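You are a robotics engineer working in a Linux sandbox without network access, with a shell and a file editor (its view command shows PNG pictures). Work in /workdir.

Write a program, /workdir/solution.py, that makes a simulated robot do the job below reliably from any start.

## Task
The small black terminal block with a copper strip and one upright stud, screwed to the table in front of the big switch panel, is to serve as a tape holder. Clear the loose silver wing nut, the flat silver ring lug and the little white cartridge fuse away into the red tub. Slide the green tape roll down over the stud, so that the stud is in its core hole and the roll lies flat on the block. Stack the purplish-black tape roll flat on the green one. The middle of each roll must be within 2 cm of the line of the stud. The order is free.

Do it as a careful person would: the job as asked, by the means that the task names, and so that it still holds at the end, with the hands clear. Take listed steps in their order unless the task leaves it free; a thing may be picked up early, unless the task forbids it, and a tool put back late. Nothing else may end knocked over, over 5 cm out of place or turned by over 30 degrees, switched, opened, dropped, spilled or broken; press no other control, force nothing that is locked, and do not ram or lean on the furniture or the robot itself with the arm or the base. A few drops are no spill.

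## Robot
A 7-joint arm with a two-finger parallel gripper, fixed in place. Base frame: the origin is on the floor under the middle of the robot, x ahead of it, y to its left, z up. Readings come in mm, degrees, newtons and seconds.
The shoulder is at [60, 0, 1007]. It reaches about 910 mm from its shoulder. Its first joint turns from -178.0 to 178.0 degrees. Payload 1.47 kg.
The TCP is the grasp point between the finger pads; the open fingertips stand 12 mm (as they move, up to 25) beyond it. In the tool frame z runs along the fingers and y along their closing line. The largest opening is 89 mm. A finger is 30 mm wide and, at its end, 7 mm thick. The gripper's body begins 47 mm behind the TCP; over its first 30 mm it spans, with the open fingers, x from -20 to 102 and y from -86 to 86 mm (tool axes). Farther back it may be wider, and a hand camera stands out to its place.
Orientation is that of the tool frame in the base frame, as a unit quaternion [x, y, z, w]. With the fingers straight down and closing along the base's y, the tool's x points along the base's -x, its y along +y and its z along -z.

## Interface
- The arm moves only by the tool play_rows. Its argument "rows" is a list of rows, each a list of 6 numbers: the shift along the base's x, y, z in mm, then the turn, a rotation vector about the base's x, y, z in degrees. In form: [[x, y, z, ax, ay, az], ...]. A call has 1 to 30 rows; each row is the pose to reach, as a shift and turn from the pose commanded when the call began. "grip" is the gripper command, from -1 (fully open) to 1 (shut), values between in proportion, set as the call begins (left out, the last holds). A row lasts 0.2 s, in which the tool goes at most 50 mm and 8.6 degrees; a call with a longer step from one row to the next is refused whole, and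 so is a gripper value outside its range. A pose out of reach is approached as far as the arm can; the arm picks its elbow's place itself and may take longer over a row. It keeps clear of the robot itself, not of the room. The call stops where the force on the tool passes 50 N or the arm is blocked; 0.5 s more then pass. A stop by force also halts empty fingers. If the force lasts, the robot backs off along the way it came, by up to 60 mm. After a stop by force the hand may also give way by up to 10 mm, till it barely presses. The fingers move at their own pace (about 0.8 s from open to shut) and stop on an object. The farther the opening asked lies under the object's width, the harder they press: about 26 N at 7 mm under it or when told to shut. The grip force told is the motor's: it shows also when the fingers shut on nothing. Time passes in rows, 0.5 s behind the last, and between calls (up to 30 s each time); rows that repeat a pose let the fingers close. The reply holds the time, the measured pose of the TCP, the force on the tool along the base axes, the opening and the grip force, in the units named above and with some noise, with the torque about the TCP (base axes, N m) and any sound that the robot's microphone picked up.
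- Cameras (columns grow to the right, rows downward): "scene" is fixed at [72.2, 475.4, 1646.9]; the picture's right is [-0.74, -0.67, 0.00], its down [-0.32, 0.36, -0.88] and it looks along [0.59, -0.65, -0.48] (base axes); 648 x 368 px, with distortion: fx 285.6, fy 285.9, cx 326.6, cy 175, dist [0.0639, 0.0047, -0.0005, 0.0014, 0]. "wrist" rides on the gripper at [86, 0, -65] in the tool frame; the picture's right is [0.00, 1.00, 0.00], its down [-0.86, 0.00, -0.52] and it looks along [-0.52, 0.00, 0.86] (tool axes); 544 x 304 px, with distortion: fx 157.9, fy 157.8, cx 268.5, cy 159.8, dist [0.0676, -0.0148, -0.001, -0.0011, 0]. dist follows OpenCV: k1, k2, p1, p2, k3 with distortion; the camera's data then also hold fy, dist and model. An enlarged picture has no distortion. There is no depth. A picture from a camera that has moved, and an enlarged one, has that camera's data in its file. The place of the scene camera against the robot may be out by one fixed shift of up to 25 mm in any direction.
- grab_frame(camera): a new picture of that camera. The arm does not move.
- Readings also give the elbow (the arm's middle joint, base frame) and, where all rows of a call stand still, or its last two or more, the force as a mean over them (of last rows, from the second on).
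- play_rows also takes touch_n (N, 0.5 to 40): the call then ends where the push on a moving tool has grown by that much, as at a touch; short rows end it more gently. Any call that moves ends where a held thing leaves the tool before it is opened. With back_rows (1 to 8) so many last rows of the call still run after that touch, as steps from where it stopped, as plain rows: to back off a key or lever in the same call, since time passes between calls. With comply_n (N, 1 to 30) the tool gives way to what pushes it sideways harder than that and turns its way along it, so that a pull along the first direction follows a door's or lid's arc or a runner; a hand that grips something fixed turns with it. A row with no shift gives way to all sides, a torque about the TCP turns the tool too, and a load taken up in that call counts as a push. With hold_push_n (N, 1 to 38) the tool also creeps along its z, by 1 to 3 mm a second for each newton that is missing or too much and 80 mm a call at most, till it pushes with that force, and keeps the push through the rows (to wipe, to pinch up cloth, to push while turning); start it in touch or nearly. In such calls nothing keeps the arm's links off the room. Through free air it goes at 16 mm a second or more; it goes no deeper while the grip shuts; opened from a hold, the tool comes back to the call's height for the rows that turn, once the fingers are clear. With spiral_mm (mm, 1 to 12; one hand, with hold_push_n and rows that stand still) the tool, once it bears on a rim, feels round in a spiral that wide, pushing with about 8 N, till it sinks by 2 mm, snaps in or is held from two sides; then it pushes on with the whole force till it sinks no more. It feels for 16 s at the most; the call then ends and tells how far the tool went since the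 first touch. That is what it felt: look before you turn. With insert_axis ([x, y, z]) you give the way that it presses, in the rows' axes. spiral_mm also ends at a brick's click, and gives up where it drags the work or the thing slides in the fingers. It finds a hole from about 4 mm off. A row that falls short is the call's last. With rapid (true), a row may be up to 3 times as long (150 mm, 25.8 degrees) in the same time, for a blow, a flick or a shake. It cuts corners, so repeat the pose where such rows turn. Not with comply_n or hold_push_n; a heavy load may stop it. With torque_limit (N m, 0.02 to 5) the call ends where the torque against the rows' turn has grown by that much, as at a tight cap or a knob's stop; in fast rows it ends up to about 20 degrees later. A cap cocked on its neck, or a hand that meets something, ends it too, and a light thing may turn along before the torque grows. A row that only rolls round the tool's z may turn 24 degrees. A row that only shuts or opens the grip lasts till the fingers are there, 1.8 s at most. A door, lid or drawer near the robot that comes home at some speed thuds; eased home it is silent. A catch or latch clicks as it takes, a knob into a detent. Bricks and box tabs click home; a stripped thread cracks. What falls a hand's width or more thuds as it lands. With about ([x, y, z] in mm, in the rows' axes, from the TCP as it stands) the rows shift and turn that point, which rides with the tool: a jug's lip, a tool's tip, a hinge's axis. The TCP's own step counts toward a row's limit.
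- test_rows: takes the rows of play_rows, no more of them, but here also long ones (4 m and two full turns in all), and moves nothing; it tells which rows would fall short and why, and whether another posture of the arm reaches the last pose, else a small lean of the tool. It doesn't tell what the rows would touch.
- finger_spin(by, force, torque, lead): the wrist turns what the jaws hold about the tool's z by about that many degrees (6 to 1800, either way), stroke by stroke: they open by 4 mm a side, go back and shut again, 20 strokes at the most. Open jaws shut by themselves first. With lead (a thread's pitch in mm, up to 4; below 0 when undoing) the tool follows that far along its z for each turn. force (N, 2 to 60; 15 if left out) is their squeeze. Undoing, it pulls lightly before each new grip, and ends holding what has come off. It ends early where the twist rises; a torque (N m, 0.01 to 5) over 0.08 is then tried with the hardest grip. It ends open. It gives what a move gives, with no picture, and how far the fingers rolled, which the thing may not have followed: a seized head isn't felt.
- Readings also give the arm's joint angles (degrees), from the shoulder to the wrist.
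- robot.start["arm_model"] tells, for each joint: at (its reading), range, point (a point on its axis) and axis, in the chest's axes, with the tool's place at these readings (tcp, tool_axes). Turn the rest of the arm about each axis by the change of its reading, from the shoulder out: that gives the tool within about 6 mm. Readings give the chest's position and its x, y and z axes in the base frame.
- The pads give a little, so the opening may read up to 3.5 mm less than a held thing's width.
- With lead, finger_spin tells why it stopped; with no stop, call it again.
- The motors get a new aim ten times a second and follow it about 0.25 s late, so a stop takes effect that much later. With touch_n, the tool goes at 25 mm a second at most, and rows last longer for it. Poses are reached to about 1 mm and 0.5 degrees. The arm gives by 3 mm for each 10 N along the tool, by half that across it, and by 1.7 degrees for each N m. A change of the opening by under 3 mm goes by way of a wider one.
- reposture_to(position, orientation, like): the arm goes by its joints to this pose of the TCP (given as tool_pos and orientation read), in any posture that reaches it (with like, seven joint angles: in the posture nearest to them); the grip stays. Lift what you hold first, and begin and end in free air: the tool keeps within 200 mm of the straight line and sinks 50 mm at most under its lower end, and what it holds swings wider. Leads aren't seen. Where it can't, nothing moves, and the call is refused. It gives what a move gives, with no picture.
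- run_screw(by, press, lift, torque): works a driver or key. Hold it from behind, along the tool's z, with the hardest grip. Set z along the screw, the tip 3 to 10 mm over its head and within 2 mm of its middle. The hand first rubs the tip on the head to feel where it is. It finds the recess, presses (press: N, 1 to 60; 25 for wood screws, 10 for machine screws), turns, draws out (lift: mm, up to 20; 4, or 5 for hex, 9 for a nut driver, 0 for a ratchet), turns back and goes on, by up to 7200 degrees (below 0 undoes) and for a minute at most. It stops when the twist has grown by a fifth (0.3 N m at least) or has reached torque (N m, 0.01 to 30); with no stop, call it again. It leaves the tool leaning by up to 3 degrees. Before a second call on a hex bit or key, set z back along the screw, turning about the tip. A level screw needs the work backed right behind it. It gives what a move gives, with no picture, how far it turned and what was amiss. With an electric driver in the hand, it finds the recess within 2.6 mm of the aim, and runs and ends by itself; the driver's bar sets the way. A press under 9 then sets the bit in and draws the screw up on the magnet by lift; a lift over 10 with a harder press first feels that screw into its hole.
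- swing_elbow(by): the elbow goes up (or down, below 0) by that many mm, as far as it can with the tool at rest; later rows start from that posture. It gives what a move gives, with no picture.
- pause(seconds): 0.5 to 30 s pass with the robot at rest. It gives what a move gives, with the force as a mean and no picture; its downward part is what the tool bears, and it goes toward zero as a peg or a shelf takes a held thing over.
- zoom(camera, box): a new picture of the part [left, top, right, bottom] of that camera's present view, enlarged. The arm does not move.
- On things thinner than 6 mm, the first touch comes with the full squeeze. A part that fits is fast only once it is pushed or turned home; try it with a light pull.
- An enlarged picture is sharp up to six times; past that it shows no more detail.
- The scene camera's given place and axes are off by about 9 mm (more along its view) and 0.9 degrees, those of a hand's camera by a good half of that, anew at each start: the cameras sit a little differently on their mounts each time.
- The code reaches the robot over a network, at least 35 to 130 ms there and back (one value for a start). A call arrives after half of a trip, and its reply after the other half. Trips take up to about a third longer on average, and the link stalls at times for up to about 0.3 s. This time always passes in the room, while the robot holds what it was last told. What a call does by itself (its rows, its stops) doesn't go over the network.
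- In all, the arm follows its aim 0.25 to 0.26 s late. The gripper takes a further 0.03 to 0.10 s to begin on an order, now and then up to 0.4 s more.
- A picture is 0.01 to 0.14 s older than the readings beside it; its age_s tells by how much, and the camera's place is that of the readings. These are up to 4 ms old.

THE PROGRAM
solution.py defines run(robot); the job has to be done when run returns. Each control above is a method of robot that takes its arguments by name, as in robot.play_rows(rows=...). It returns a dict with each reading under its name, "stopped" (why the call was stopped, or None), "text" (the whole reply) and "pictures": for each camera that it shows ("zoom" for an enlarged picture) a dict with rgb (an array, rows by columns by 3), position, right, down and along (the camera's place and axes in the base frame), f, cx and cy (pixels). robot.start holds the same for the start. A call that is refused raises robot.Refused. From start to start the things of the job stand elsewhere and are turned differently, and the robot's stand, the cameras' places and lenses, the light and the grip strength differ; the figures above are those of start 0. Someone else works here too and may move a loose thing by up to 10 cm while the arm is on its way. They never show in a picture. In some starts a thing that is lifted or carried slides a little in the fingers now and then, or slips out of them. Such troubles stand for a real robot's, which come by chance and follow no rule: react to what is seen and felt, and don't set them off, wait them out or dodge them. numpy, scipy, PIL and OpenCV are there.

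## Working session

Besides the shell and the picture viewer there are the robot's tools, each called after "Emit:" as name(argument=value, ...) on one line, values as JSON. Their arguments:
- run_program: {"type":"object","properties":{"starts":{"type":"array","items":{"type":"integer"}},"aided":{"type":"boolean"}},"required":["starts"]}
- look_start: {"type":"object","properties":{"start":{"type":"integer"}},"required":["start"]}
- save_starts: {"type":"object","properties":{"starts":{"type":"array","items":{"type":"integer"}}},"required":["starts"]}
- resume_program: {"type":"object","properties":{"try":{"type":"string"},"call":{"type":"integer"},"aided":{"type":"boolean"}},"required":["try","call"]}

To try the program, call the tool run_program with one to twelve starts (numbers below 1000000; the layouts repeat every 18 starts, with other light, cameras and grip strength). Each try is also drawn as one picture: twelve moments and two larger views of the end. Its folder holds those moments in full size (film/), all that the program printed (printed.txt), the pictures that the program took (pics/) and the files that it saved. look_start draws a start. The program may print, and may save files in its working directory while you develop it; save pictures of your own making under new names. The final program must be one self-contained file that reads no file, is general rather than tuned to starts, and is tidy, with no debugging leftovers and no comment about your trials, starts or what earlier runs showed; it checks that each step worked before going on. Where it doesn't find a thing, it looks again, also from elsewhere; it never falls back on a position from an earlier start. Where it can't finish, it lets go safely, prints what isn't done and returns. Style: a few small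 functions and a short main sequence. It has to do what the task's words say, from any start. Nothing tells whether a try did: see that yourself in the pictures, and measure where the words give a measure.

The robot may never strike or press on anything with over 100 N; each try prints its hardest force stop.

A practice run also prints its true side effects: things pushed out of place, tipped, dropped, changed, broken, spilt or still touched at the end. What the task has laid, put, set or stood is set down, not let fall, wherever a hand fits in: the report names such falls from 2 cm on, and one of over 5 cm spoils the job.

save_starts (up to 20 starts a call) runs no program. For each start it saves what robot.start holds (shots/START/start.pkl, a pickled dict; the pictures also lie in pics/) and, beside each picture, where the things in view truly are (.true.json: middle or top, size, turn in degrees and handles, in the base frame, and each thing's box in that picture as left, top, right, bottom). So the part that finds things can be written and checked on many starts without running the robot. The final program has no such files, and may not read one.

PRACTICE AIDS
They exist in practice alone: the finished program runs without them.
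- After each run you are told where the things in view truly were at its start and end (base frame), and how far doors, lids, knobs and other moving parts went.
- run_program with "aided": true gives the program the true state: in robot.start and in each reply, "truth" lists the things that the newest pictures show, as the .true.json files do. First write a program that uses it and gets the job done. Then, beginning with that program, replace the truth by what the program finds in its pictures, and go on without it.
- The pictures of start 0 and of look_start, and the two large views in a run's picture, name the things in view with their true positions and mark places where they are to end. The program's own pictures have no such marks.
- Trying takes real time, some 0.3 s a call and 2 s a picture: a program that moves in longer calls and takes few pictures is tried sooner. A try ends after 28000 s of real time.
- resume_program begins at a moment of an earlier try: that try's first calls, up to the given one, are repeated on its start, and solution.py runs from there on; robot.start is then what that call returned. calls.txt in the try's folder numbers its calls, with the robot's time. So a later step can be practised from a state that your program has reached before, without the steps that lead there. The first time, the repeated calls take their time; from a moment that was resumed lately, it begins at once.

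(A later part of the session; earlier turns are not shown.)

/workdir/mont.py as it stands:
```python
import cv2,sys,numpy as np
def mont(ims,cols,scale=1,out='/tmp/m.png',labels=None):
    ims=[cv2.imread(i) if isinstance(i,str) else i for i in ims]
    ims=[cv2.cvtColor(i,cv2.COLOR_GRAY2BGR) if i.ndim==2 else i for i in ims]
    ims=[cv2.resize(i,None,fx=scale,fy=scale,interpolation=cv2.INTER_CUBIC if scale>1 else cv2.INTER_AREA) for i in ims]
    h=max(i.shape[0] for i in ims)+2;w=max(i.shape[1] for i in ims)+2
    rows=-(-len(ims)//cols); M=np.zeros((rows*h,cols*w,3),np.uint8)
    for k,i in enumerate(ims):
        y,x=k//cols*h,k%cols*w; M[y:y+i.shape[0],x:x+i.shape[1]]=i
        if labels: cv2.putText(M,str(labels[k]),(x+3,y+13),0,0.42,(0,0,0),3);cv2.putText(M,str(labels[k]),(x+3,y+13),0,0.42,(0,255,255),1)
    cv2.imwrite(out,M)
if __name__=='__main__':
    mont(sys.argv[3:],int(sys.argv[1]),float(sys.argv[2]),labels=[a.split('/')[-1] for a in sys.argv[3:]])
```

```bash
cd /workdir; cat dev/main.py
```

```text
"""Clears three loose parts into the red tub and stacks two tape rolls over the terminal stud.

Lengths are in mm and angles in degrees. Everything is found with the wrist camera, by matching
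drawings of the things against pictures that are redrawn as seen from straight above.
"""
from collections import namedtuple
from itertools import product

import cv2
import numpy as np
from scipy.optimize import least_squares
from scipy.spatial.transform import Rotation

SHOULDER = np.array([60., 0., 1007.])
TABLE_GUESS = 940.                      # refined when the camera is calibrated
PANEL_GAP, PANEL_HEIGHT = 115., 105.    # the switch panel stands behind the block
CARRY, CLOSE, WIDE = 62., 190., 340.    # heights over the table: fingertips in transit, camera near and far
OPEN = 89.
TRIES = 6


class Setback(Exception):
    """A step went wrong in a way that another try may cure."""


# ---------------------------------------------------------------- the things

def box(length, width, corner=0., at=0.):
    """Shapes are functions that give the signed distance from their edge."""
    def distance(x, y):
        a, b = abs(x - at) - length / 2 + corner, abs(y) - width / 2 + corner
        return np.hypot(a.clip(0), b.clip(0)) + np.maximum(a, b).clip(None, 0) - corner
    return distance


def disc(diameter, at=0.):
    return box(diameter, diameter, diameter / 2, at)


def hexagon(flats):
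    return lambda x, y: np.maximum(abs(x), abs(x) / 2 + abs(y) * .866) - flats / 2


TABLE, SHADE, BLACK, WHITE = (125, 125, 125), (85, 85, 85), (22, 22, 24), (212, 214, 227)
SILVER, COPPER, RED = (92, 110, 145), (92, 68, 50), (90, 20, 25)
GREEN, CARD, PURPLE = (55, 115, 70), (168, 150, 128), (63, 46, 63)
LIGHT, BLUENESS, REDNESS, GREENNESS = (1 / 3, 1 / 3, 1 / 3), (-1, 0, 1), (1, -1, 0), (-.5, 1, -.5)

# size: length, width, height; face: height of the drawing; period: turn after which it looks the same;
# sure: least score of a true match; drawing: shapes and colours, painted in that order
Thing = namedtuple('Thing', 'name size face period sure tones drawing')
LUG = Thing('ring lug', (45, 18, 6), 3, 360, .6, (BLUENESS,),
            ((disc(18.4, -13.3), SILVER), (box(19, 9.6, at=3), SILVER), (box(11, 6, at=17), SILVER),
             (disc(9, -13.3), SHADE)))
FUSE = Thing('fuse', (40, 7, 7), 4, 180, .6, (BLUENESS, LIGHT),
             ((box(39, 6, 1.5), SILVER), (box(22.6, 6), WHITE)))
NUT = Thing('wing nut', (42, 16, 18), 11, 60, .6, (BLUENESS, LIGHT),
            ((hexagon(14.4), SILVER), (hexagon(8.4), BLACK)))
TUB = Thing('tub', (85, 50, 45), 45, 180, .7, (REDNESS,), ((box(85, 50, 7), RED),))
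BLOCK = Thing('terminal block', (90, 50, 14.5), 12, 180, .6, (BLUENESS, LIGHT),
              ((box(90, 50, 3), BLACK), (box(83, 20), COPPER), (disc(8), SILVER)))
STUD = Thing('stud', (8, 8, 26), 26, 1, .5, ((0, 0, 1),), ((disc(8), WHITE),))
GREEN_ROLL = Thing('green roll', (62, 62, 19), 19, 1, .65, (GREENNESS,),
                   ((disc(62), GREEN), (disc(40.6), CARD), (disc(34.4), SHADE)))
PURPLE_ROLL = Thing('purple roll', (60, 60, 20), 20, 1, .65, (GREENNESS, LIGHT),
                    ((disc(60), PURPLE), (disc(35.4), (40, 40, 42))))

ROLLS = GREEN_ROLL, PURPLE_ROLL

# Parts are gripped where they are narrow, so that the fingers fit into the tub: the lug by its barrel, the nut by a
# wing. spots: places along the part; lead: how far the pads' middle lies past the spot, the way the hand leans
Grip = namedtuple('Grip', 'width spots lead')
GRIPS = {LUG: Grip(6.4, (19,), 10), FUSE: Grip(7, (-10, 0, 10), 10), NUT: Grip(3, (-25, 25), 0)}

Place = namedtuple('Place', 'score xy angle')
Picture = namedtuple('Picture', 'rgb position axes f centre aim half')


# ---------------------------------------------------------------- geometry

def wrap(angle):
    return (angle + 180) % 360 - 180


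def direction(angle):
    return np.stack([np.cos(np.radians(angle)), np.sin(np.radians(angle))], -1)


def azimuth(point):
    return np.degrees(np.arctan2(point[..., 1] - SHOULDER[1], point[..., 0] - SHOULDER[0]))


def in_frame(points, place):
    """The x and y of points along and across a thing that lies at that place."""
    offset = points[..., :2] - place.xy
    return offset @ direction(place.angle), offset @ direction(place.angle + 90)


def attitude(heading, pitch=0., roll=0.):
    """Fingers down with the camera towards heading; pitch swings the fingertips that way."""
    angles = np.stack(np.broadcast_arrays(heading, -pitch, 180 + roll), -1)
    return Rotation.from_euler('ZYX', angles, degrees=True)


def to_polar(position, rotation):
    """A pose as radius, azimuth, height, and its lean and heading against the outward direction."""
    outward = azimuth(position)
    angles = (attitude(outward).inv() * rotation).as_euler('XYZ', degrees=True)
    return np.r_[np.linalg.norm((position - SHOULDER)[:2]), outward, position[2], angles]


def from_polar(poses):
    positions = np.c_[SHOULDER[:2] + poses[:, :1] * direction(poses[:, 1]), poses[:, 2]]
    return positions, attitude(poses[:, 1]) * Rotation.from_euler('XYZ', poses[:, 3:], degrees=True)


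def in_reach(position, rotation):
    """Whether the arm gets its wrist to where this pose of the tool needs it."""
    axis = rotation.apply([0, 0, 1])
    wrist = position - 247 * axis - SHOULDER
    along = (wrist * axis).sum(-1)
    across = np.linalg.norm(np.cross(wrist, axis), axis=-1)
    return np.hypot(along, across - 76) < 632


# ---------------------------------------------------------------- pictures

def project(picture, mount, points):
    """Pixels of points; mount is the camera's shift and turn from its nominal seat."""
    axes = picture.axes @ Rotation.from_rotvec(mount[3:], degrees=True).as_matrix()
    rays = (points - picture.position - picture.axes @ mount[:3]) @ axes
    return rays[..., :2] / rays[..., 2:] * picture.f + picture.centre


def top_view(picture, mount, place, z, half, pixel):
    """The level z round a place as seen from above, and the x and y of each pixel."""
    along, across = (np.arange(-round(h / pixel), round(h / pixel) + 1) * pixel for h in half)
    xy = place.xy + along[None, :, None] * direction(place.angle) + across[:, None, None] * direction(place.angle + 90)
    pixels = project(picture, mount, np.dstack([xy, np.full(xy.shape[:2], z)])).astype('f')
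    return cv2.remap(picture.rgb, pixels, None, cv2.INTER_LINEAR, borderMode=cv2.BORDER_REPLICATE), xy


def tone(rgb, mix):
    """A mix of log colours, in which light and colour cast are only an offset."""
    return (np.log(rgb + 12.) @ mix).astype('f')


def draw(thing, angle, pixel, radius, margin):
    """The thing's drawing on bare table, and weights that cover its edges and a margin round them."""
    steps = np.arange(-round(radius / pixel), round(radius / pixel) + 1) * pixel
    x, y = in_frame(np.dstack(np.meshgrid(steps, steps)), Place(0, 0, angle))
    rgb, weights = np.full(x.shape + (3,), TABLE, float), 0
    for shape, colour in thing.drawing:
        distance = shape(x, y)
        rgb += np.clip(.5 - distance / max(pixel, .8), 0, 1)[..., None] * (colour - rgb)
        weights = np.maximum(weights, (distance > -7) * (1. * (distance < 0) + (distance < margin)))
    return rgb, (weights / weights.sum()).astype('f')


def correlation(image, pattern, weights):
    """Weighted normalised correlation, damped where the image has far less contrast than the pattern."""
    def mean(values, kernel):
        return cv2.matchTemplate(values, kernel, cv2.TM_CCORR)
    pattern = pattern - (pattern * weights).sum()
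    contrast = (pattern ** 2 * weights).sum()
    spread = (mean(image ** 2, weights) - mean(image, weights) ** 2).clip(0)
    return mean(image, pattern * weights) / np.sqrt(contrast * (spread + contrast / 16))


def match(picture, mount, thing, z, around, half, pixel, turns):
    """The best few places of the thing within half (along, across) of a place, turned from it by one of turns."""
    margin = 2 + thing.size[1] / 12
    radius = np.hypot(*thing.size[:2]) / 2 + margin
    rgb, xy = top_view(picture, mount, around, z, np.add(half, radius), pixel)
    images = [tone(rgb, mix) for mix in thing.tones]
    scores = []
    for turn in turns:
        drawing, weights = draw(thing, turn, pixel, radius, margin)
        scores.append(np.mean([correlation(image, tone(drawing, mix), weights)
                               for image, mix in zip(images, thing.tones)], 0))
    best, turn, edge = np.max(scores, 0), np.argmax(scores, 0), len(weights) // 2
    peaks = np.argwhere(best == cv2.dilate(best, np.ones((21, 21))))
    peaks = sorted(map(tuple, peaks), key=lambda peak: -best[peak])[:4]
    return [Place(best[peak], xy[peak[0] + edge, peak[1] + edge], around.angle + turns[turn[peak]]) for peak in peaks]


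def refine(picture, mount, thing, z, place):
    turns = range(-8, 9, 2) if thing.period > 1 else [0]
    return match(picture, mount, thing, z, place, (3, 3), .35 if thing.size[1] < 20 else .6, turns)[0]


def along_wings(picture, mount, z, hub):
    """The nut's place turned to that pair of the hub's flats from which two silver lines stick out."""
    def lines(place):
        blue = tone(top_view(picture, mount, place, z, (19, 4), .5)[0], BLUENESS)
        profiles = blue[:, :19].mean(1), blue[:, -19:].mean(1)
        return sum(p[6:11].mean() - max(p[:3].mean(), p[-3:].mean()) for p in profiles)
    return max((hub._replace(angle=hub.angle + turn) for turn in (0, 60, 120)), key=lines)


# ---------------------------------------------------------------- the arm

class Arm:
    def __init__(self, robot):
        self.robot, self.reading, self.lens = robot, robot.start, robot.start['pictures']['wrist']
        self.camera_seat = self.rotation.inv().apply(self.lens['position'] - self.position)
        self.camera_axes = self.rotation.inv().as_matrix() @ self.axes(self.lens)
        self.aim = self.position                # the position last commanded, from which rows count

    position = property(lambda self: np.array(self.reading['tool_pos']))
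    rotation = property(lambda self: Rotation.from_quat(self.reading['orientation']))
    opening = property(lambda self: self.reading['gripper_width'])

    @staticmethod
    def axes(picture):
        return np.column_stack([picture['right'], picture['down'], picture['along']])

    def unwind(self, z):
        """Takes the posture with the camera outwards, in which the wrist can turn far both ways."""
        heading = float(azimuth(self.position))
        position = [*(SHOULDER[:2] + 380 * direction(heading)), z]
        self.reading = self.robot.reposture_to(position=position, orientation=list(attitude(heading, 20).as_quat()),
                                               like=[heading, 0, 0, 90, 0, 90, 0])
        self.aim = self.position

    def move(self, position, rotation=None, step=40., **guard):
        """Goes to a pose along an arc round the shoulder. A guarded move may end early, at a touch."""
        start = to_polar(self.aim, self.rotation)
        end = to_polar(position, self.rotation if rotation is None else rotation)
        out, swing, up, *turn = abs(end - start)
        way = np.linalg.norm([out, np.radians(swing) * max(start[0], end[0]), up])
        count = int(max(way / step, (swing + np.linalg.norm(turn)) / 7)) + 1
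        path = np.vstack([np.linspace(start, end, count + 1)[1:], end])
        for leg in np.array_split(path, len(path) // 26 + 1):
            positions, rotations = from_polar(leg)
            rows = np.hstack([positions - self.aim, (rotations * self.rotation.inv()).as_rotvec(degrees=True)])
            self.reading = self.robot.play_rows(rows=rows.tolist(), **guard)
            stopped, short = self.reading['stopped'], np.linalg.norm(self.position - positions[-1]) > 5
            self.aim = self.position if stopped or short else positions[-1]
            if stopped and guard and 'left the tool' not in stopped:
                return
            if stopped or short:
                raise Setback(stopped or 'a pose is out of reach')

    def feel_down(self, position):
        """Creeps down to a position or a touch before it, and tells how far above the position it ended."""
        self.move(position, step=2.5, touch_n=3)
        return self.position[2] - position[2]

    def grip(self, opening):
        self.reading = self.robot.play_rows(rows=[[0] * 6], grip=float(np.clip(1 - 2 * opening / OPEN, -1, 1)))

    def photograph(self, camera, rotation, target, half):
        """Brings the camera to a place and enlarges what lies within half of the target."""
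        if abs((self.reading['elbow'] - SHOULDER)[:2] @ direction(azimuth(self.position) + 90)) > 70:
            self.reading = self.robot.swing_elbow(by=300)
        self.move(camera - rotation.apply(self.camera_seat), rotation)
        centre = self.lens['cx'], self.lens['cy']
        plan = Picture(None, camera, rotation.as_matrix() @ self.camera_axes, self.lens['f'], centre, None, None)
        forward = half * np.r_[direction(rotation.as_euler('ZYX', degrees=True)[0]), 0]
        ends = project(plan, np.zeros(6), np.array([target + forward, target - forward]))
        middle, size = ends.mean(0), np.ptp(ends[:, 1]) / 2
        frame = np.clip([middle - size, middle + size], 0, self.lens['rgb'].shape[1::-1])
        shot = self.robot.zoom(camera='wrist', box=frame.ravel().tolist())['pictures']['zoom']
        seat = self.axes(shot) @ self.camera_axes.T @ self.camera_seat
        return Picture(shot['rgb'], self.position + seat, self.axes(shot), shot['f'], (shot['cx'], shot['cy']),
                       target[:2], half)


# ---------------------------------------------------------------- finding things

class Table:
    """The table's height, the places of the things on it, and the ways to find them."""

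    def __init__(self, arm):
        self.arm, self.z, self.mount = arm, TABLE_GUESS, np.zeros(6)
        self.places, self.failed_fingers, self.first_floors, self.hold, self.picture = {}, [], {}, None, None

    def distance(self, thing, points):
        """How far points lie outside a thing's outline."""
        length, width, _ = thing.size
        return box(length, width, width / 2 if length == width else 3)(*in_frame(points, self.places[thing]))

    def past_panel(self, points):
        """How far points lie beyond the front of the switch panel."""
        block = self.places[BLOCK]
        return in_frame(points, block)[1] * -np.sign(in_frame(SHOULDER, block)[1]) - PANEL_GAP

    def support(self, thing, xy):
        """The height of what the thing rests on when it is at xy."""
        below = [other for other in (BLOCK, GREEN_ROLL) if other in self.places and thing not in (other, BLOCK)]
        return self.z + sum(other.size[2] for other in below if self.distance(other, xy) < 0)

    def look(self, xy, height, half):
        """A picture from straight above xy."""
        camera = np.r_[xy, self.z + height]
        for pitch in range(20, 50, 5):
< truncated lines 299-326 >
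...cture.half < 100 else self.z
            found += match(picture, self.mount, thing, z + thing.face, Place(0, picture.aim, azimuth(picture.aim)),
                           np.multiply((.9, 1.4), picture.half), 1.25 if thing in GRIPS else 2.5,
                           range(0, thing.period, 10))
        return sorted((self.rate(thing, place) for place in found), key=lambda place: -place.score)

    def inspect(self, thing, xy):
        """The exact place of the thing if it lies near xy, else None."""
        for _ in range(3):
            self.picture = self.look(xy, CLOSE, 65)
            z = self.support(thing, xy) + thing.face
            place = self.sightings(thing, [self.picture])[0]
            place = self.rate(thing, refine(self.picture, self.mount, thing, z, place))
            centred = np.linalg.norm(place.xy - xy) < 12
            if place.score < thing.sure - (0 if centred else .15):
                return None
            if centred:
                self.places[thing] = along_wings(self.picture, self.mount, z + 3, place) if thing is NUT else place
                return self.places[thing]
            xy = place.xy

    def search(self, thing, pictures):
        """Inspects the likeliest places in the pictures until one holds the thing."""
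        likely = [place for place in self.sightings(thing, pictures)[:4] if place.score > thing.sure - .15]
        return next(filter(None, (self.inspect(thing, place.xy) for place in likely)), None)

    def find_again(self, thing):
        """Looks where the thing last was, then round about there."""
        last = self.places.pop(thing, None)
        return last and (self.inspect(thing, last.xy) or self.search(thing, [self.look(last.xy, WIDE, 185)]))

    def locate(self, thing):
        place = self.find_again(thing) or self.search(thing, self.survey())
        if not place:
            raise Setback(f'the {thing.name} is not to be seen')
        return place

    def feel_height(self):
        """Finds the table's height by a light touch on the block's copper strip."""
        block = self.locate(BLOCK)
        outward = block.angle - 90 * np.sign(in_frame(SHOULDER, block)[1])
        rotation, spot = attitude(outward, 20), block.xy + 22 * direction(block.angle) - 4 * direction(outward)
        position = np.r_[spot, self.z + BLOCK.size[2]] - rotation.apply([-15, 0, fingertip(BLOCK)])
        self.arm.move(position + 50 * UP, rotation)
        self.arm.grip(0)
        height = self.arm.feel_down(position - 15 * UP)
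        self.arm.move(position + 50 * UP)
        self.arm.grip(OPEN)
        if height < 2:
            raise Setback('the fingers did not meet the block')
        self.z += height - 15

    def calibrate(self):
        """Finds the camera's true seat and the stud's place from four views of the stud's top."""
        block = self.places[BLOCK]
        z, outward = self.z + STUD.face, azimuth(block.xy)
        views = []
        for turn, back, height, lean in ((0, 0, 200, 20), (80, 80, 200, 20), (0, 150, 220, 35), (-80, 80, 200, 20)):
            rotation = attitude(outward, lean) * Rotation.from_euler('z', -turn, degrees=True)
            camera = np.r_[block.xy - back * direction(outward), self.z + height]
            picture = self.arm.photograph(camera, rotation, np.r_[block.xy, z], 50)
            seen = match(picture, np.zeros(6), STUD, z, block, (16, 16), .25, [0])[0]
            views.append((picture, project(picture, np.zeros(6), np.r_[seen.xy, z])))

        def misfit(x):
            errors = [(project(picture, x[:6], np.r_[x[6:], z]) - pixel) / picture.f for picture, pixel in views]
            return np.r_[np.ravel(errors) / .0015, x[:3] / 4, x[3:6] / .35]
        fit = least_squares(misfit, np.r_[np.zeros(6), block.xy])
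        if abs(fit.fun).max() > 5:
            raise Setback('the views of the stud disagree')
        self.mount, self.places[BLOCK] = fit.x[:6], block._replace(xy=fit.x[6:])

    def explore(self):
        self.arm.unwind(self.z + WIDE - 100)
        pictures = self.survey()
        self.places = {BLOCK: self.sightings(BLOCK, pictures)[0]}
        self.feel_height()
        self.calibrate()
        for thing in (TUB, GREEN_ROLL, PURPLE_ROLL, LUG, FUSE, NUT):
            self.places[thing] = self.sightings(thing, pictures)[0]

    def tub_floor(self):
        """A map of the tub's floor: 1 where it is bare and red, less where parts lie."""
        tub = self.locate(TUB)
        red = tone(top_view(self.picture, self.mount, tub, self.z + 8, (37, 20), .5)[0], REDNESS)
        return cv2.GaussianBlur(red / np.median(red), None, 1.5)


def changed(floor, earlier):
    """Whether two maps of the tub's floor differ by a part, whichever way round they lie."""
    return min((abs(floor - other) > .35).sum() for other in (earlier, earlier[::-1, ::-1])) > 100


# ---------------------------------------------------------------- choosing poses of the hand

def finger_points(opening):
    """Points on the fingers, in tool axes from the middle between the fingertips."""
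    pad, back = np.linspace(-15, 15, 5), (-8.5, 0, 8.5)
    rows = (pad, 0, 0), (pad, 7, 0), (back, 13, 9), (pad, 7, 34), (back, 13, 34)
    return np.array([(x, side * (opening / 2 + out), -up) for side in (-1, 1) for xs, out, up in rows for x in xs])


def hand_points(opening):
    """The fingers' points with those under the knuckles, the camera and the back of the hand."""
    knuckle = 58 + opening / 3
    corners = (-15, knuckle, 62), (15, knuckle, 62), (75, 45, 86), (102, 45, 86), (-45, 30, 100)
    return np.vstack([finger_points(opening), [(x, side * y, -up) for side in (-1, 1) for x, y, up in corners]])


def turned(rotations, points):
    return np.einsum('nij,pj->npi', rotations.as_matrix(), points)


def crowding(table, points, spared):
    """For each set of points, how deep it reaches into the known things, with a margin."""
    heights = points[..., 2] - table.z
    depths = [np.minimum(5 - table.distance(thing, points), thing.size[2] + 5 - heights)
              for thing in table.places if thing is not spared]
    depths.append(np.minimum(table.past_panel(points), PANEL_HEIGHT - heights))
    return sum(depth.max(1).clip(0) for depth in depths)


def choose(table, thing, tips, rotations, costs, opening):
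    """The cheapest of several poses of the fingertips that is in reach and clear of other things."""
    positions = tips - rotations.apply([0, 0, fingertip(thing)])
    wrist_turns = abs(wrap(rotations.as_euler('ZYX', degrees=True)[:, 0] - azimuth(tips)))
    fits = (wrist_turns < 140) & in_reach(positions, rotations) & in_reach(positions + [0, 0, CARRY], rotations)
    if not fits.any():
        raise Setback(f'the {thing.name} is out of reach')
    points = tips[:, None] + turned(rotations, hand_points(opening))
    costs = costs + .03 * wrist_turns + 5 * crowding(table, points, thing)
    for finger in table.failed_fingers:
        for side in (-1, 1):
            fingers = tips + rotations.apply([0, side * opening / 2, 0])
            costs = costs + 12 * np.exp(-np.linalg.norm(fingers[:, :2] - finger, axis=1) / 12)
    best = int(np.argmin(np.where(fits, costs, np.inf)))
    return best, positions[best], rotations[best]


def fingertip(thing):
    """How far the fingertips stand beyond the TCP when they hold the thing."""
    return 21. if thing in ROLLS else 25.1


def part_grasps(table, part, place):
    """Grasps with a leaning hand, so that the low corners of the pads come to one of the part's grip spots."""
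    grip = GRIPS[part]
    flip, skew, pitch, roll, spot = np.array(list(product(
        (0, 180), range(-24, 25, 8), (-25, -20, -15, 15, 20, 25, 30, 35), range(-10, 11, 5), grip.spots))).T
    heading = place.angle + flip + skew
    xy = place.xy + spot[:, None] * direction(place.angle) + grip.lead * np.sign(pitch)[:, None] * direction(heading)
    costs = .2 * abs(pitch) + 1.2 * abs(roll) + .5 * abs(skew) + .1 * abs(spot)
    return xy, attitude(heading, pitch, roll), costs, grip.width + 11 + .3 * abs(skew)


def roll_grasps(table, roll, place):
    """Grasps round a roll, leaning as far as the hand must lean to reach the stud."""
    heading, pitch = np.array(list(product(range(0, 360, 10), (10, 15, 20, 25, 30)))).T
    stud = table.places[BLOCK].xy
    at_stud = attitude(azimuth(stud), pitch)
    reaches = in_reach(np.r_[stud, table.z + CARRY + 8] - at_stud.apply([0, 0, fingertip(roll)]), at_stud)
    costs = .2 * pitch + np.where(reaches, 0, 1000)
    return np.tile(place.xy, (len(pitch), 1)), attitude(heading, pitch), costs, np.full(len(pitch), 82.)


def tub_entry(table, tub, load, opening):
    """The pose in which fingers and load hang in the middle of the tub, just over what may lie in it."""
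    flip, pitch, roll = np.array(list(product((0, 180), range(-25, 31, 5), range(-12, 13, 3)))).T
    rotations = attitude(tub.angle + flip, pitch, roll)
    points = turned(rotations, np.vstack([load, finger_points(opening)]))
    along, across = in_frame(points, Place(0, 0, tub.angle))
    room = np.minimum(40 - np.ptp(along, axis=1) / 2, 23 - np.ptp(across, axis=1) / 2)
    xy = tub.xy - sum((span.max(1) + span.min(1))[:, None] / 2 * direction(tub.angle + turn)
                      for span, turn in ((along, 0), (across, 90)))
    tips = np.c_[xy, table.z + 12 - points[..., 2].min(1)]
    costs = 4 * (6 - room).clip(0) + .3 * np.ptp(points[:, :len(load), 2], axis=1) + .3 * abs(roll)
    return choose(table, TUB, tips, rotations, costs, opening)[1:]


# ---------------------------------------------------------------- the steps

Hold = namedtuple('Hold', 'thing position rotation opening')
UP = np.array([0., 0., 1.])


def pick_up(table, thing):
    """Grips the thing and lifts it. Returns its corners in tool axes from the fingertips."""
    arm, place = table.arm, table.locate(thing)
    xy, rotations, costs, openings = (roll_grasps if thing in ROLLS else part_grasps)(table, thing, place)
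    support, gap = table.support(thing, place.xy), 3 if thing in ROLLS else 0
    tips = np.c_[xy, support + gap - turned(rotations, finger_points(openings.min()))[..., 2].min(1)]
    best, position, rotation = choose(table, thing, tips, rotations, costs, openings.min())
    arm.move(position + CARRY * UP, rotation)
    arm.grip(openings[best])
    arm.feel_down(position - (0 if thing in ROLLS else 5) * UP)
    blocked = arm.position[2] - position[2] > 4
    if not blocked:
        arm.grip(0)
    width = thing.size[1] if thing in ROLLS else GRIPS[thing].width
    if blocked or not .6 * width < arm.opening < width + 5:
        table.failed_fingers += [(tips[best] + rotation.apply([0, side * openings[best] / 2, 0]))[:2] for side in (-1, 1)]
        arm.grip(openings[best])
        raise Setback(f'the fingers did not get hold of the {thing.name}')
    table.hold = Hold(thing, arm.position, rotation, openings[best])
    arm.move(position + CARRY * UP, step=12)
    middle = rotation.inv().apply(np.r_[place.xy, support] - tips[best]) * [1, 0, 1]
    return middle + rotation.inv().apply(np.outer([-.5, .5], np.r_[thing.size[0] * direction(rotation.as_euler('ZYX', degrees=True)[0]), 0]))


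def rise(table):
    position = table.arm.position
    table.arm.move(np.r_[position[:2], max(position[2], table.z + CARRY + 35)], step=15)


def let_go(table, opening):
    """Notes where the held thing is left, opens the fingers that far and draws them up."""
    arm = table.arm
    if table.hold:
        table.places[table.hold.thing] = Place(0, (arm.position + arm.rotation.apply([0, 0, 25]))[:2], 0)
        table.hold = None
    arm.grip(opening)
    rise(table)
    arm.grip(OPEN)


def recover(table):
    """Frees the hand after a setback. What it still holds is set down where it came from."""
    arm, hold = table.arm, table.hold
    if hold and arm.opening > 1:
        rise(table)
        arm.move(hold.position + CARRY * UP, hold.rotation)
        arm.feel_down(hold.position)
        let_go(table, hold.opening)
    else:
        let_go(table, arm.opening)


def stow(table, part):
    """Sets a part down in the tub, unless it has slipped into it on an earlier try."""
    arm, floor = table.arm, table.tub_floor()
    if changed(floor, table.first_floors.setdefault(part, floor)) and not table.find_again(part):
        return
    load = pick_up(table, part)
    opening = arm.opening + 6
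    position, rotation = tub_entry(table, table.locate(TUB), load, opening)
    arm.move(position + (CARRY - 10) * UP, rotation)
    if arm.feel_down(position) > 11:
        raise Setback(f'the {part.name} did not go down into the tub')
    let_go(table, opening)
    if not changed(table.tub_floor(), floor):
        raise Setback(f'the {part.name} does not show in the tub')
    del table.places[part]


def on_block(table, roll):
    return roll in table.places and table.distance(BLOCK, table.places[roll].xy) < 0


def seated(table, roll):
    """Whether the roll is seen with its middle on the line of the stud."""
    stud = table.places[BLOCK].xy
    place = on_block(table, roll) and table.inspect(roll, stud)
    return place and np.linalg.norm(place.xy - stud) < 7


def stack(table, roll):
    """Sets a roll down flat on the line of the stud: the green one on the block, the purple one on the green."""
    if seated(table, roll):
        return
    if roll is PURPLE_ROLL and not on_block(table, roll):
        stack(table, GREEN_ROLL)
    arm, stud = table.arm, table.places[BLOCK].xy
    pick_up(table, roll)
    hold = table.hold
    rotation = attitude(azimuth(stud), -hold.rotation.as_euler('ZYX', degrees=True)[1])
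    lift = table.support(roll, stud) - table.support(roll, table.places[roll].xy)
    position = np.r_[stud - rotation.apply([0, 0, fingertip(roll)])[:2], hold.position[2] + lift]
    arm.move(np.r_[position[:2], arm.position[2]], rotation)
    if not 1 < arm.feel_down(position - 8 * UP) < 26:
        raise Setback(f'the {roll.name} did not come down on its seat')
    let_go(table, hold.opening)
    if not seated(table, roll):
        raise Setback(f'the {roll.name} is off the line of the stud')


def attempt(table, step, *arguments):
    try:
        step(table, *arguments)
        return True
    except (Setback, table.arm.robot.Refused) as setback:
        print('Setback:', setback)
        return False


def persist(table, step, *arguments):
    """Tries a step until it works, with the hand freed after each setback. False if it never does."""
    for _ in range(TRIES):
        if attempt(table, step, *arguments):
            return True
        any(attempt(table, recover) for _ in range(3))
    return False


def run(robot):
    table = Table(Arm(robot))
    jobs = [(stow, LUG), (stow, FUSE), (stow, NUT), (stack, GREEN_ROLL), (stack, PURPLE_ROLL)]
    if persist(table, Table.explore):
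        jobs = [job for job in jobs if not persist(table, *job)]
    for step, thing in jobs:
        print(f'Not done: {step.__name__} the {thing.name}')
```

```bash
cd /workdir; cat dev/hooks.py; cat dev/summ.py; cat dev/pv.py; ls runs; ls dev; ls shots | head -50
```

```text
# ======== development hooks
import pickle, time, traceback
np.set_printoptions(precision=1, suppress=True, linewidth=200)
TN = {'ring lug': 'ring lug', 'fuse': 'cartridge fuse', 'wing nut': 'wing nut', 'tub': 'dead cell tub', 'terminal block': 'terminal post', 'green roll': 'insulating tape', 'purple roll': 'tape roll'}
LOG, TRUTH, LINES = [], {}, []
def say(*a): LINES.append(' '.join(str(x) for x in a))
class Spy:
    def __init__(s, r): s.r, s.start, s.Refused, s.n = r, r.start, r.Refused, 0
    def __getattr__(s, name):
        def call(**k):
            out = getattr(s.r, name)(**k); s.n += 1
            for t in out.get('truth', []): TRUTH[t['name']] = t
            s.truth = out.get('truth')
            if out.get('stopped') and 'by as much as was asked' not in out['stopped']: say('   !! call', s.n, out['stopped'][:80], out.get('tool_pos'))
            snd = [l for l in out.get('text', '').split('\n') if 'sound' in l or 'hear' in l]
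            if snd: say('   ~~ call', s.n, snd)
            return out
        return call
def hook(owner, name, after):
    f = owner[name] if isinstance(owner, dict) else getattr(owner, name)
    def g(*a, **k):
        r = f(*a, **k); after(r, *a, **k); return r
    owner.__setitem__(name, g) if isinstance(owner, dict) else setattr(owner, name, g)
def err(th, p):
    t = TRUTH.get(TN[th.name])
    if not t or p is None: return ''
    per = 180 if th is NUT else th.period
    return 'err %s %.0f z%s tilt%s' % (p.xy - t['centre'][:2], wrap((p.angle - t['yaw'] - 90 * (th is TUB)) * 360 / per) * per / 360, t['centre'][2], t.get('tilt'))
hook(Arm, 'photograph', lambda r, a, *x: LOG.append(dict(pic=r._asdict(), truth=a.robot.truth, call=a.robot.n, w=a.opening)))
def _ins(r, t, th, xy):
    LOG[-1].update(thing=th.name, place=r and tuple(r), mount=t.mount, z=t.z)
    say('  [%d p%d] inspect' % (t.arm.robot.n, len(LOG) - 1), th.name, xy, '->', r and ('%.2f' % r.score, str(r.xy), round(float(r.angle))), err(th, r))
hook(Table, 'inspect', _ins)
hook(Table, 'calibrate', lambda r, t: say('calib', t.mount, 'z %.1f' % t.z, err(BLOCK, t.places[BLOCK])))
def _sg(r, t, th, ps):
    if ps[0].half > 100:
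        o = next((p for p in r if np.linalg.norm(p.xy - r[0].xy) > 30), r[-1])
        say('  sight', len(ps), th.name, '%.2f' % r[0].score, r[0].xy, err(th, r[0]), 'next %.2f' % o.score, o.xy)
hook(Table, 'sightings', _sg)
hook(Table, 'tub_floor', lambda r, t: LOG[-1].update(contents=0))
hook(globals(), 'changed', lambda r, f, e: say('  changed', min((abs(f - o) > .35).sum() for o in (e, e[::-1, ::-1]))))
hook(Arm, 'feel_down', lambda r, a, p: say('  [%d] feel %.1f' % (a.robot.n, r), a.position - p, 'w', a.opening))
hook(Arm, 'grip', lambda r, a, w: w == 0 and say('  shut', a.opening, a.reading['grip_force'], a.position))
hook(globals(), 'choose', lambda r, t, th, tips, rot, costs, o: say('  choose', th.name, tips[r[0]], 'hpr', r[2].as_euler('ZYX', degrees=True) * [1, -1, 1], 'az %.0f' % azimuth(r[1]), 'cost %.1f' % costs[r[0]], 'crowd %.1f' % crowding(t, (tips[r[0]] + r[2].apply(hand_points(o)))[None], th)[0]))
ERR = []
hook(Arm, 'move', lambda r, a, p, *x, **k: ERR.append(np.r_[a.position - p, a.reading['joint angles'], a.reading['elbow'][2], bool(k.get('touch_n'))]))
_run, _print = run, print
def print(*a): say(*a); _print(*a)
def run(robot):
    t0 = time.process_time()
    try: _run(Spy(robot))
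    except Exception: print(traceback.format_exc())
    say('END', [(k, TRUTH[k]['centre'], TRUTH[k].get('tilt')) for k in TN.values() if k in TRUTH])
    e = np.array(ERR); say('move err rms', np.sqrt((e[e[:, -1] == 0, :3] ** 2).mean(0)), 'joints', e[:, 3:11].min(0), e[:, 3:11].max(0))
    say('cpu %.0f' % (time.process_time() - t0))
    open('trace.txt', 'w').write('\n'.join(LINES) + '\n'); pickle.dump(LOG, open('log.pkl', 'wb'))
import sys,re,glob
for d in sys.argv[1:]:
    T=open(d+'/trace.txt').read().split('\n'); print('==',d.split('/')[-1])
    sc={};er={};si=[];ch=[];gr=[]
    for l in T:
        m=re.search(r"inspect ([a-z ]+) \[.*-> \('([\d.]+)'.*?\)(?: err \[ *(\S+) +(\S+) *\] (\S+))?",l)
        if m:
            sc[m[1]]=min(sc.get(m[1],9),float(m[2]))
            if m[3]: er[m[1]]=max(er.get(m[1],0),round((float(m[3])**2+float(m[4])**2)**.5,1))
            if m[5] and abs(float(m[5]))>4: print('   ANGLE',l)
        m=re.search(r"sight 14 ([a-z ]+) ([\d.]+) .*next ([\d.]+)",l)
        if m and len(si)<7: si.append('%s %s/%s'%(m[1].split()[-1][:4] if 'roll' not in m[1] else m[1][:4],m[2][1:],m[3][1:]))
        if 'changed' in l: ch.append(l.split()[-1])
        m=re.search(r"choose ([a-z ]+) .*hpr \[ *(\S+) +(\S+) +(\S+) *\] az (\S+) cost (\S+) crowd (\S+)",l)
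        if m: gr.append('%s(%d,%d,%d%s)'%(m[1][:4],(float(m[2])-float(m[5])+180)%360-180,round(float(m[3])),round(float(m[4])%360-180),'' if m[7]=='0.0' else ' c'+m[7]))
        if re.search('Setback|!!|~~|Not done|Error|-> None',l): print('  ',l.strip()[:170])
        if l.startswith('calib') or l.startswith('move err'): print('  ',l)
    print('   sight',*si); print('   close',*['%s %.2f/%s'%(k[:6],v,er.get(k,'')) for k,v in sc.items()]); print('   changed',*ch,'|',*gr)
import sys,pickle;sys.path.insert(0,'/workdir')
from mont import mont
L=pickle.load(open(sys.argv[1]+'/log.pkl','rb')); ids=[int(a) for a in sys.argv[4:]]
mont([L[i]['pic']['rgb'][...,::-1].copy() for i in ids],int(sys.argv[2]),float(sys.argv[3]),labels=['%d %s'%(i,L[i].get('thing','')) for i in ids])
002_start6
003_start0
004_start7
005_start17
006_start11
006_start12
006_start2
006_start6
007_start0
007_start1
007_start10
007_start13
007_start14
007_start15
007_start16
007_start17
007_start3
007_start4
007_start5
007_start8
008_start0
009_start0
010_start0
011_start0
011_start6
012_start1
012_start2
012_start3
012_start4
012_start5
012_start7
E.pkl
base.py
cal1.py
cal2.py
cal3.py
cal4.py
e1.py
e2.py
e3.py
e4.py
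ev1.py
ev2.py
ev3.py
ev4.py
hooks.py
main.py
mean.py
pv.py
sh.py
summ.py
tv.py
v1.py
v2.py
v3.py
v4.py
v5.py
vis.py
0
1
10
11
12
13
14
15
16
17
2
3
4
5
6
7
8
9
```

```bash
cd /workdir; sed -n 290,332p dev/main.py; cat runs/012_start4/trace.txt | cut -c1-200
```

```text
        """The height of what the thing rests on when it is at xy."""
        below = [other for other in (BLOCK, GREEN_ROLL) if other in self.places and thing not in (other, BLOCK)]
        return self.z + sum(other.size[2] for other in below if self.distance(other, xy) < 0)

    def look(self, xy, height, half):
        """A picture from straight above xy."""
        camera = np.r_[xy, self.z + height]
        for pitch in range(20, 50, 5):
            rotation = attitude(azimuth(xy), pitch)
            if in_reach(camera - rotation.apply(self.arm.camera_seat), rotation):
                break
        else:
            camera[:2] -= 80 * direction(azimuth(xy))
        return self.arm.photograph(camera, rotation, np.r_[xy, self.z], half)

    def survey(self):
        """Pictures of all that is in reach."""
        fan = np.linspace(-96, 96, 7) * (-1 if azimuth(self.arm.position) > 0 else 1)
        stations = [(410, angle) for angle in fan] + [(670, angle) for angle in fan[::-1]]
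        return [self.look(SHOULDER[:2] + radius * direction(angle), WIDE, 185) for radius, angle in stations]

    def rate(self, thing, place):
        """The place with its score lowered where a look-alike is likelier than the thing."""
        if np.linalg.norm(place.xy - SHOULDER[:2]) > 860 or BLOCK in self.places and self.past_panel(place.xy) > 0:
            return place._replace(score=0)
        if thing in GRIPS and TUB in self.places and self.distance(TUB, place.xy) < 0:
            return place._replace(score=0)
        if thing in GRIPS and any(self.distance(other, place.xy) < 0 for other in self.places if other not in GRIPS):
            return place._replace(score=place.score - .2)
        return place

    def sightings(self, thing, pictures):
        """Rough places where the thing may be, the likeliest first."""
        found = []
        for picture in pictures:
            z = self.support(thing, picture.aim) if picture.half < 100 else self.z
            found += match(picture, self.mount, thing, z + thing.face, Place(0, picture.aim, azimuth(picture.aim)),
                           np.multiply((.9, 1.4), picture.half), 1.25 if thing in GRIPS else 2.5,
                           range(0, thing.period, 10))
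        return sorted((self.rate(thing, place) for place in found), key=lambda place: -place.score)

    def inspect(self, thing, xy):
        """The exact place of the thing if it lies near xy, else None."""
  sight 14 terminal block 0.80 [378.4 595.7] err [-3.6  1.7] -1 z953.0 tilt0 next 0.42 [110.  648.8]
  [35 p14] inspect terminal block [378.4 595.7] -> ('0.81', '[378. 597.]', 136) err [-4.  3.] 1 z953.0 tilt0
  shut 0.2 22.6 [ 363.8  613.9 1033.5]
  [39] feel 15.0 [-0.2  0.9 15. ] w 0.2
calib [3.6 0.6 3.2 0.  0.3 0. ] z 940.0 err [-0.4 -0.2] 1 z953.0 tilt0
  sight 14 tub 0.83 [555.   42.5] err [0.  0.5] -2 z962.0 tilt0 next 0.48 [161.5 779.9]
  sight 14 green roll 0.90 [319.  491.2] err [1.  0.2] 0 z949.0 tilt0 next 0.39 [724.9 271. ]
  sight 14 purple roll 0.84 [187.7 432.8] err [ 0.7 -0.2] 0 z950.0 tilt0 next 0.49 [551.   20.9]
  sight 14 ring lug 0.82 [523.3 572.5] err [-0.7  1.5] 4 z943.0 tilt0 next 0.50 [749.  159.3]
  sight 14 fuse 0.83 [456.6 542.3] err [ 0.6 -0.7] -2 z943.0 tilt0 next 0.65 [109.5 641.2]
  sight 14 wing nut 0.69 [393.8 393.5] err [-1.2 -0.5] 72 z949.0 tilt0 next 0.52 [513.9 559.2]
  [53 p19] inspect tub [555.   42.5] -> ('0.92', '[554.7  41.7]', 23) err [-0.3 -0.3] 1 z962.0 tilt0
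  changed 0
  [55 p20] inspect ring lug [523.3 572.5] -> ('0.87', '[523.7 571. ]', 397) err [-0.3 -0. ] -1 z943.0 tilt0
  choose ring lug [546.  589.5 948.6] hpr [  45.   35. -180.] az 51 cost 12.9 crowd 8.9
  [58] feel 66.2 [-0.3 -1.2 66.2] w 19.6
Setback: the fingers did not get hold of the ring lug
  [64 p21] inspect tub [554.7  41.7] -> ('0.93', '[554.7  41.7]', 23) err [-0.3 -0.3] 1 z962.0 tilt0
  changed 0
  [66 p22] inspect ring lug [523.7 571. ] -> ('0.87', '[524.  571.2]', 397) err [-0.   0.2] -1 z943.0 tilt0
  choose ring lug [546.3 589.7 948.6] hpr [  44.9   35.  -180. ] az 51 cost 12.9 crowd 9.2
  [69] feel 67.1 [ 0.3  0.2 67.1] w 19.4
Setback: the fingers did not get hold of the ring lug
  [75 p23] inspect tub [554.7  41.7] -> ('0.93', '[555.3  42. ]', 23) err [ 0.3 -0. ] 1 z962.0 tilt0
  changed 0
  [77 p24] inspect ring lug [524.  571.2] -> ('0.87', '[523.7 571. ]', 397) err [-0.3 -0. ] -1 z943.0 tilt0
  choose ring lug [546.  589.4 948.6] hpr [  44.9   35.  -180. ] az 51 cost 12.9 crowd 8.9
  [80] feel 67.2 [ 0.6  0.9 67.2] w 20.0
Setback: the fingers did not get hold of the ring lug
  [86 p25] inspect tub [555.3  42. ] -> ('0.90', '[555.3  42. ]', 23) err [ 0.3 -0. ] 1 z962.0 tilt0
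  changed 0
  [88 p26] inspect ring lug [523.7 571. ] -> ('0.87', '[524.  571.2]', 397) err [-0.   0.2] -1 z943.0 tilt0
  choose ring lug [546.3 589.7 948.6] hpr [  44.9   35.  -180. ] az 51 cost 12.9 crowd 9.2
  [91] feel 66.8 [-0.4  0.  66.8] w 19.1
Setback: the fingers did not get hold of the ring lug
  [97 p27] inspect tub [555.3  42. ] -> ('0.88', '[555.3  42. ]', 23) err [ 0.3 -0. ] 1 z962.0 tilt0
  changed 0
  [99 p28] inspect ring lug [524.  571.2] -> ('0.86', '[523.7 571. ]', 397) err [-0.3 -0. ] -1 z943.0 tilt0
  choose ring lug [546.9 588.4 948.6] hpr [  36.9   35.  -180. ] az 51 cost 8.9 crowd 10.8
  [102] feel 67.3 [-1.1  0.3 67.3] w 17.2
Setback: the fingers did not get hold of the ring lug
  [108 p29] inspect tub [555.3  42. ] -> ('0.92', '[555.3  42. ]', 23) err [ 0.3 -0. ] 1 z962.0 tilt0
  changed 0
  [110 p30] inspect ring lug [523.7 571. ] -> ('0.86', '[524.  570.7]', 397) err [-0.  -0.3] -1 z943.0 tilt0
  choose ring lug [548.9 584.3 948.6] hpr [  12.9   35.  -180. ] az 51 cost 20.9 crowd 13.6
  [113] feel 71.4 [-1.7  0.8 71.4] w 23.8
Setback: the fingers did not get hold of the ring lug
  [119 p31] inspect tub [555.3  42. ] -> ('0.90', '[555.3  42. ]', 23) err [ 0.3 -0. ] 1 z962.0 tilt0
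  changed 0
  [121 p32] inspect fuse [456.6 542.3] -> ('0.81', '[455.3 542.6]', 196) err [-0.7 -0.4] -0 z943.0 tilt0
  choose fuse [465.  545.3 943.9] hpr [  15.8   15.  -180. ] az 54 cost 3.0 crowd 0.0
  [125] feel 5.3 [-0.4  0.8  5.3] w 17.9
  shut 6.1 27.5 [458.3 544.3 968.3]
  [129 p33] inspect tub [555.3  42. ] -> ('0.91', '[555.3  42. ]', 23) err [ 0.3 -0. ] 1 z962.0 tilt0
  choose tub [562.4  45.  955.9] hpr [ 22.8  15.  180. ] az 5 cost 8.2 crowd 0.0
  [131] feel -0.7 [ 0.8  0.8 -0.7] w 6.1
  [136 p34] inspect tub [555.3  42. ] -> ('0.92', '[555.   42.5]', 23) err [0.  0.5] 1 z962.0 tilt0
  changed 1247
  [138 p35] inspect tub [555.   42.5] -> ('0.93', '[555.   42.5]', 23) err [0.  0.5] 1 z962.0 tilt0
  changed 0
  [140 p36] inspect wing nut [393.8 393.5] -> ('0.87', '[395.3 393.9]', 170) err [ 0.3 -0.1] -2 z949.0 tilt0
  choose wing nut [419.9 389.4 943.9] hpr [ -10.3  -15.  -180. ] az 47 cost 5.5 crowd 0.0
  [144] feel 5.2 [-0.1 -0.   5.2] w 13.8
  shut 3.2 24.8 [426.2 388.1 968.2]
  [148 p37] inspect tub [555.   42.5] -> ('0.93', '[555.3  42. ]', 23) err [ 0.3 -0. ] 1 z962.0 tilt0
  choose tub [566.7  46.8 959.9] hpr [ 22.9 -10.  180. ] az 5 cost 2.3 crowd 0.0
  [150] feel -0.8 [ 0.8  0.  -0.8] w 2.6
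  [155 p38] inspect tub [555.3  42. ] -> ('0.92', '[555.   42.5]', 23) err [0.  0.5] 1 z962.0 tilt0
  changed 920
  [157 p39] inspect green roll [319.  491.2] -> ('0.95', '[317.7 491.2]', 62) err [-0.3  0.2] 0 z949.0 tilt0
  choose green roll [317.7 491.2 945.6] hpr [ 60.  10. 180.] az 62 cost 2.0 crowd 0.0
  [161] feel -0.6 [ 0.2 -0.  -0.6] w 81.9
  shut 61.8 27.5 [316.1 488.  965.9]
  [165] feel 8.8 [0.7 0.1 8.8] w 61.8
  [170 p40] inspect green roll [381.6 593.8] -> ('0.93', '[381.6 593.8]', 62) err [-0.4 -0.2] -0 z964.0 tilt0
  [172 p41] inspect green roll [381.6 593.8] -> ('0.93', '[381.6 593.8]', 62) err [-0.4 -0.2] -0 z964.0 tilt0
  [174 p42] inspect purple roll [187.7 432.8] -> ('0.87', '[186.3 432.6]', 74) err [-0.7 -0.4] -0 z950.0 tilt0
  choose purple roll [186.3 432.6 945.6] hpr [ 70.  10. 180.] az 74 cost 2.0 crowd 0.0
  [178] feel -0.7 [-0.3 -0.1 -0.7] w 81.6
  shut 59.1 27.8 [184.9 429.2 965.9]
  [182] feel 8.4 [0.3 0.8 8.4] w 59.1
  [187 p43] inspect purple roll [381.6 593.8] -> ('0.80', '[382.2 594.9]', 62) err [ 0.2 -0.1] -0 z984.0 tilt0
Not done: stow the ring lug
END [('ring lug', [524.0, 571.0, 943.0], 0), ('cartridge fuse', [555.0, 40.0, 947.0], 30), ('wing nut', [546.0, 36.0, 960.0], 1), ('dead cell tub', [555.0, 42.0, 962.0], 0), ('terminal post', [382.0, 
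move err rms [0.6 0.7 0.7] joints [ -88.7  -41.9  -32.1   62.2  -37.3   35.   -71.5 1201.4] [  91.1   39.    71.7  140.8   36.8   89.9   96.8 1306. ]
cpu 8
```

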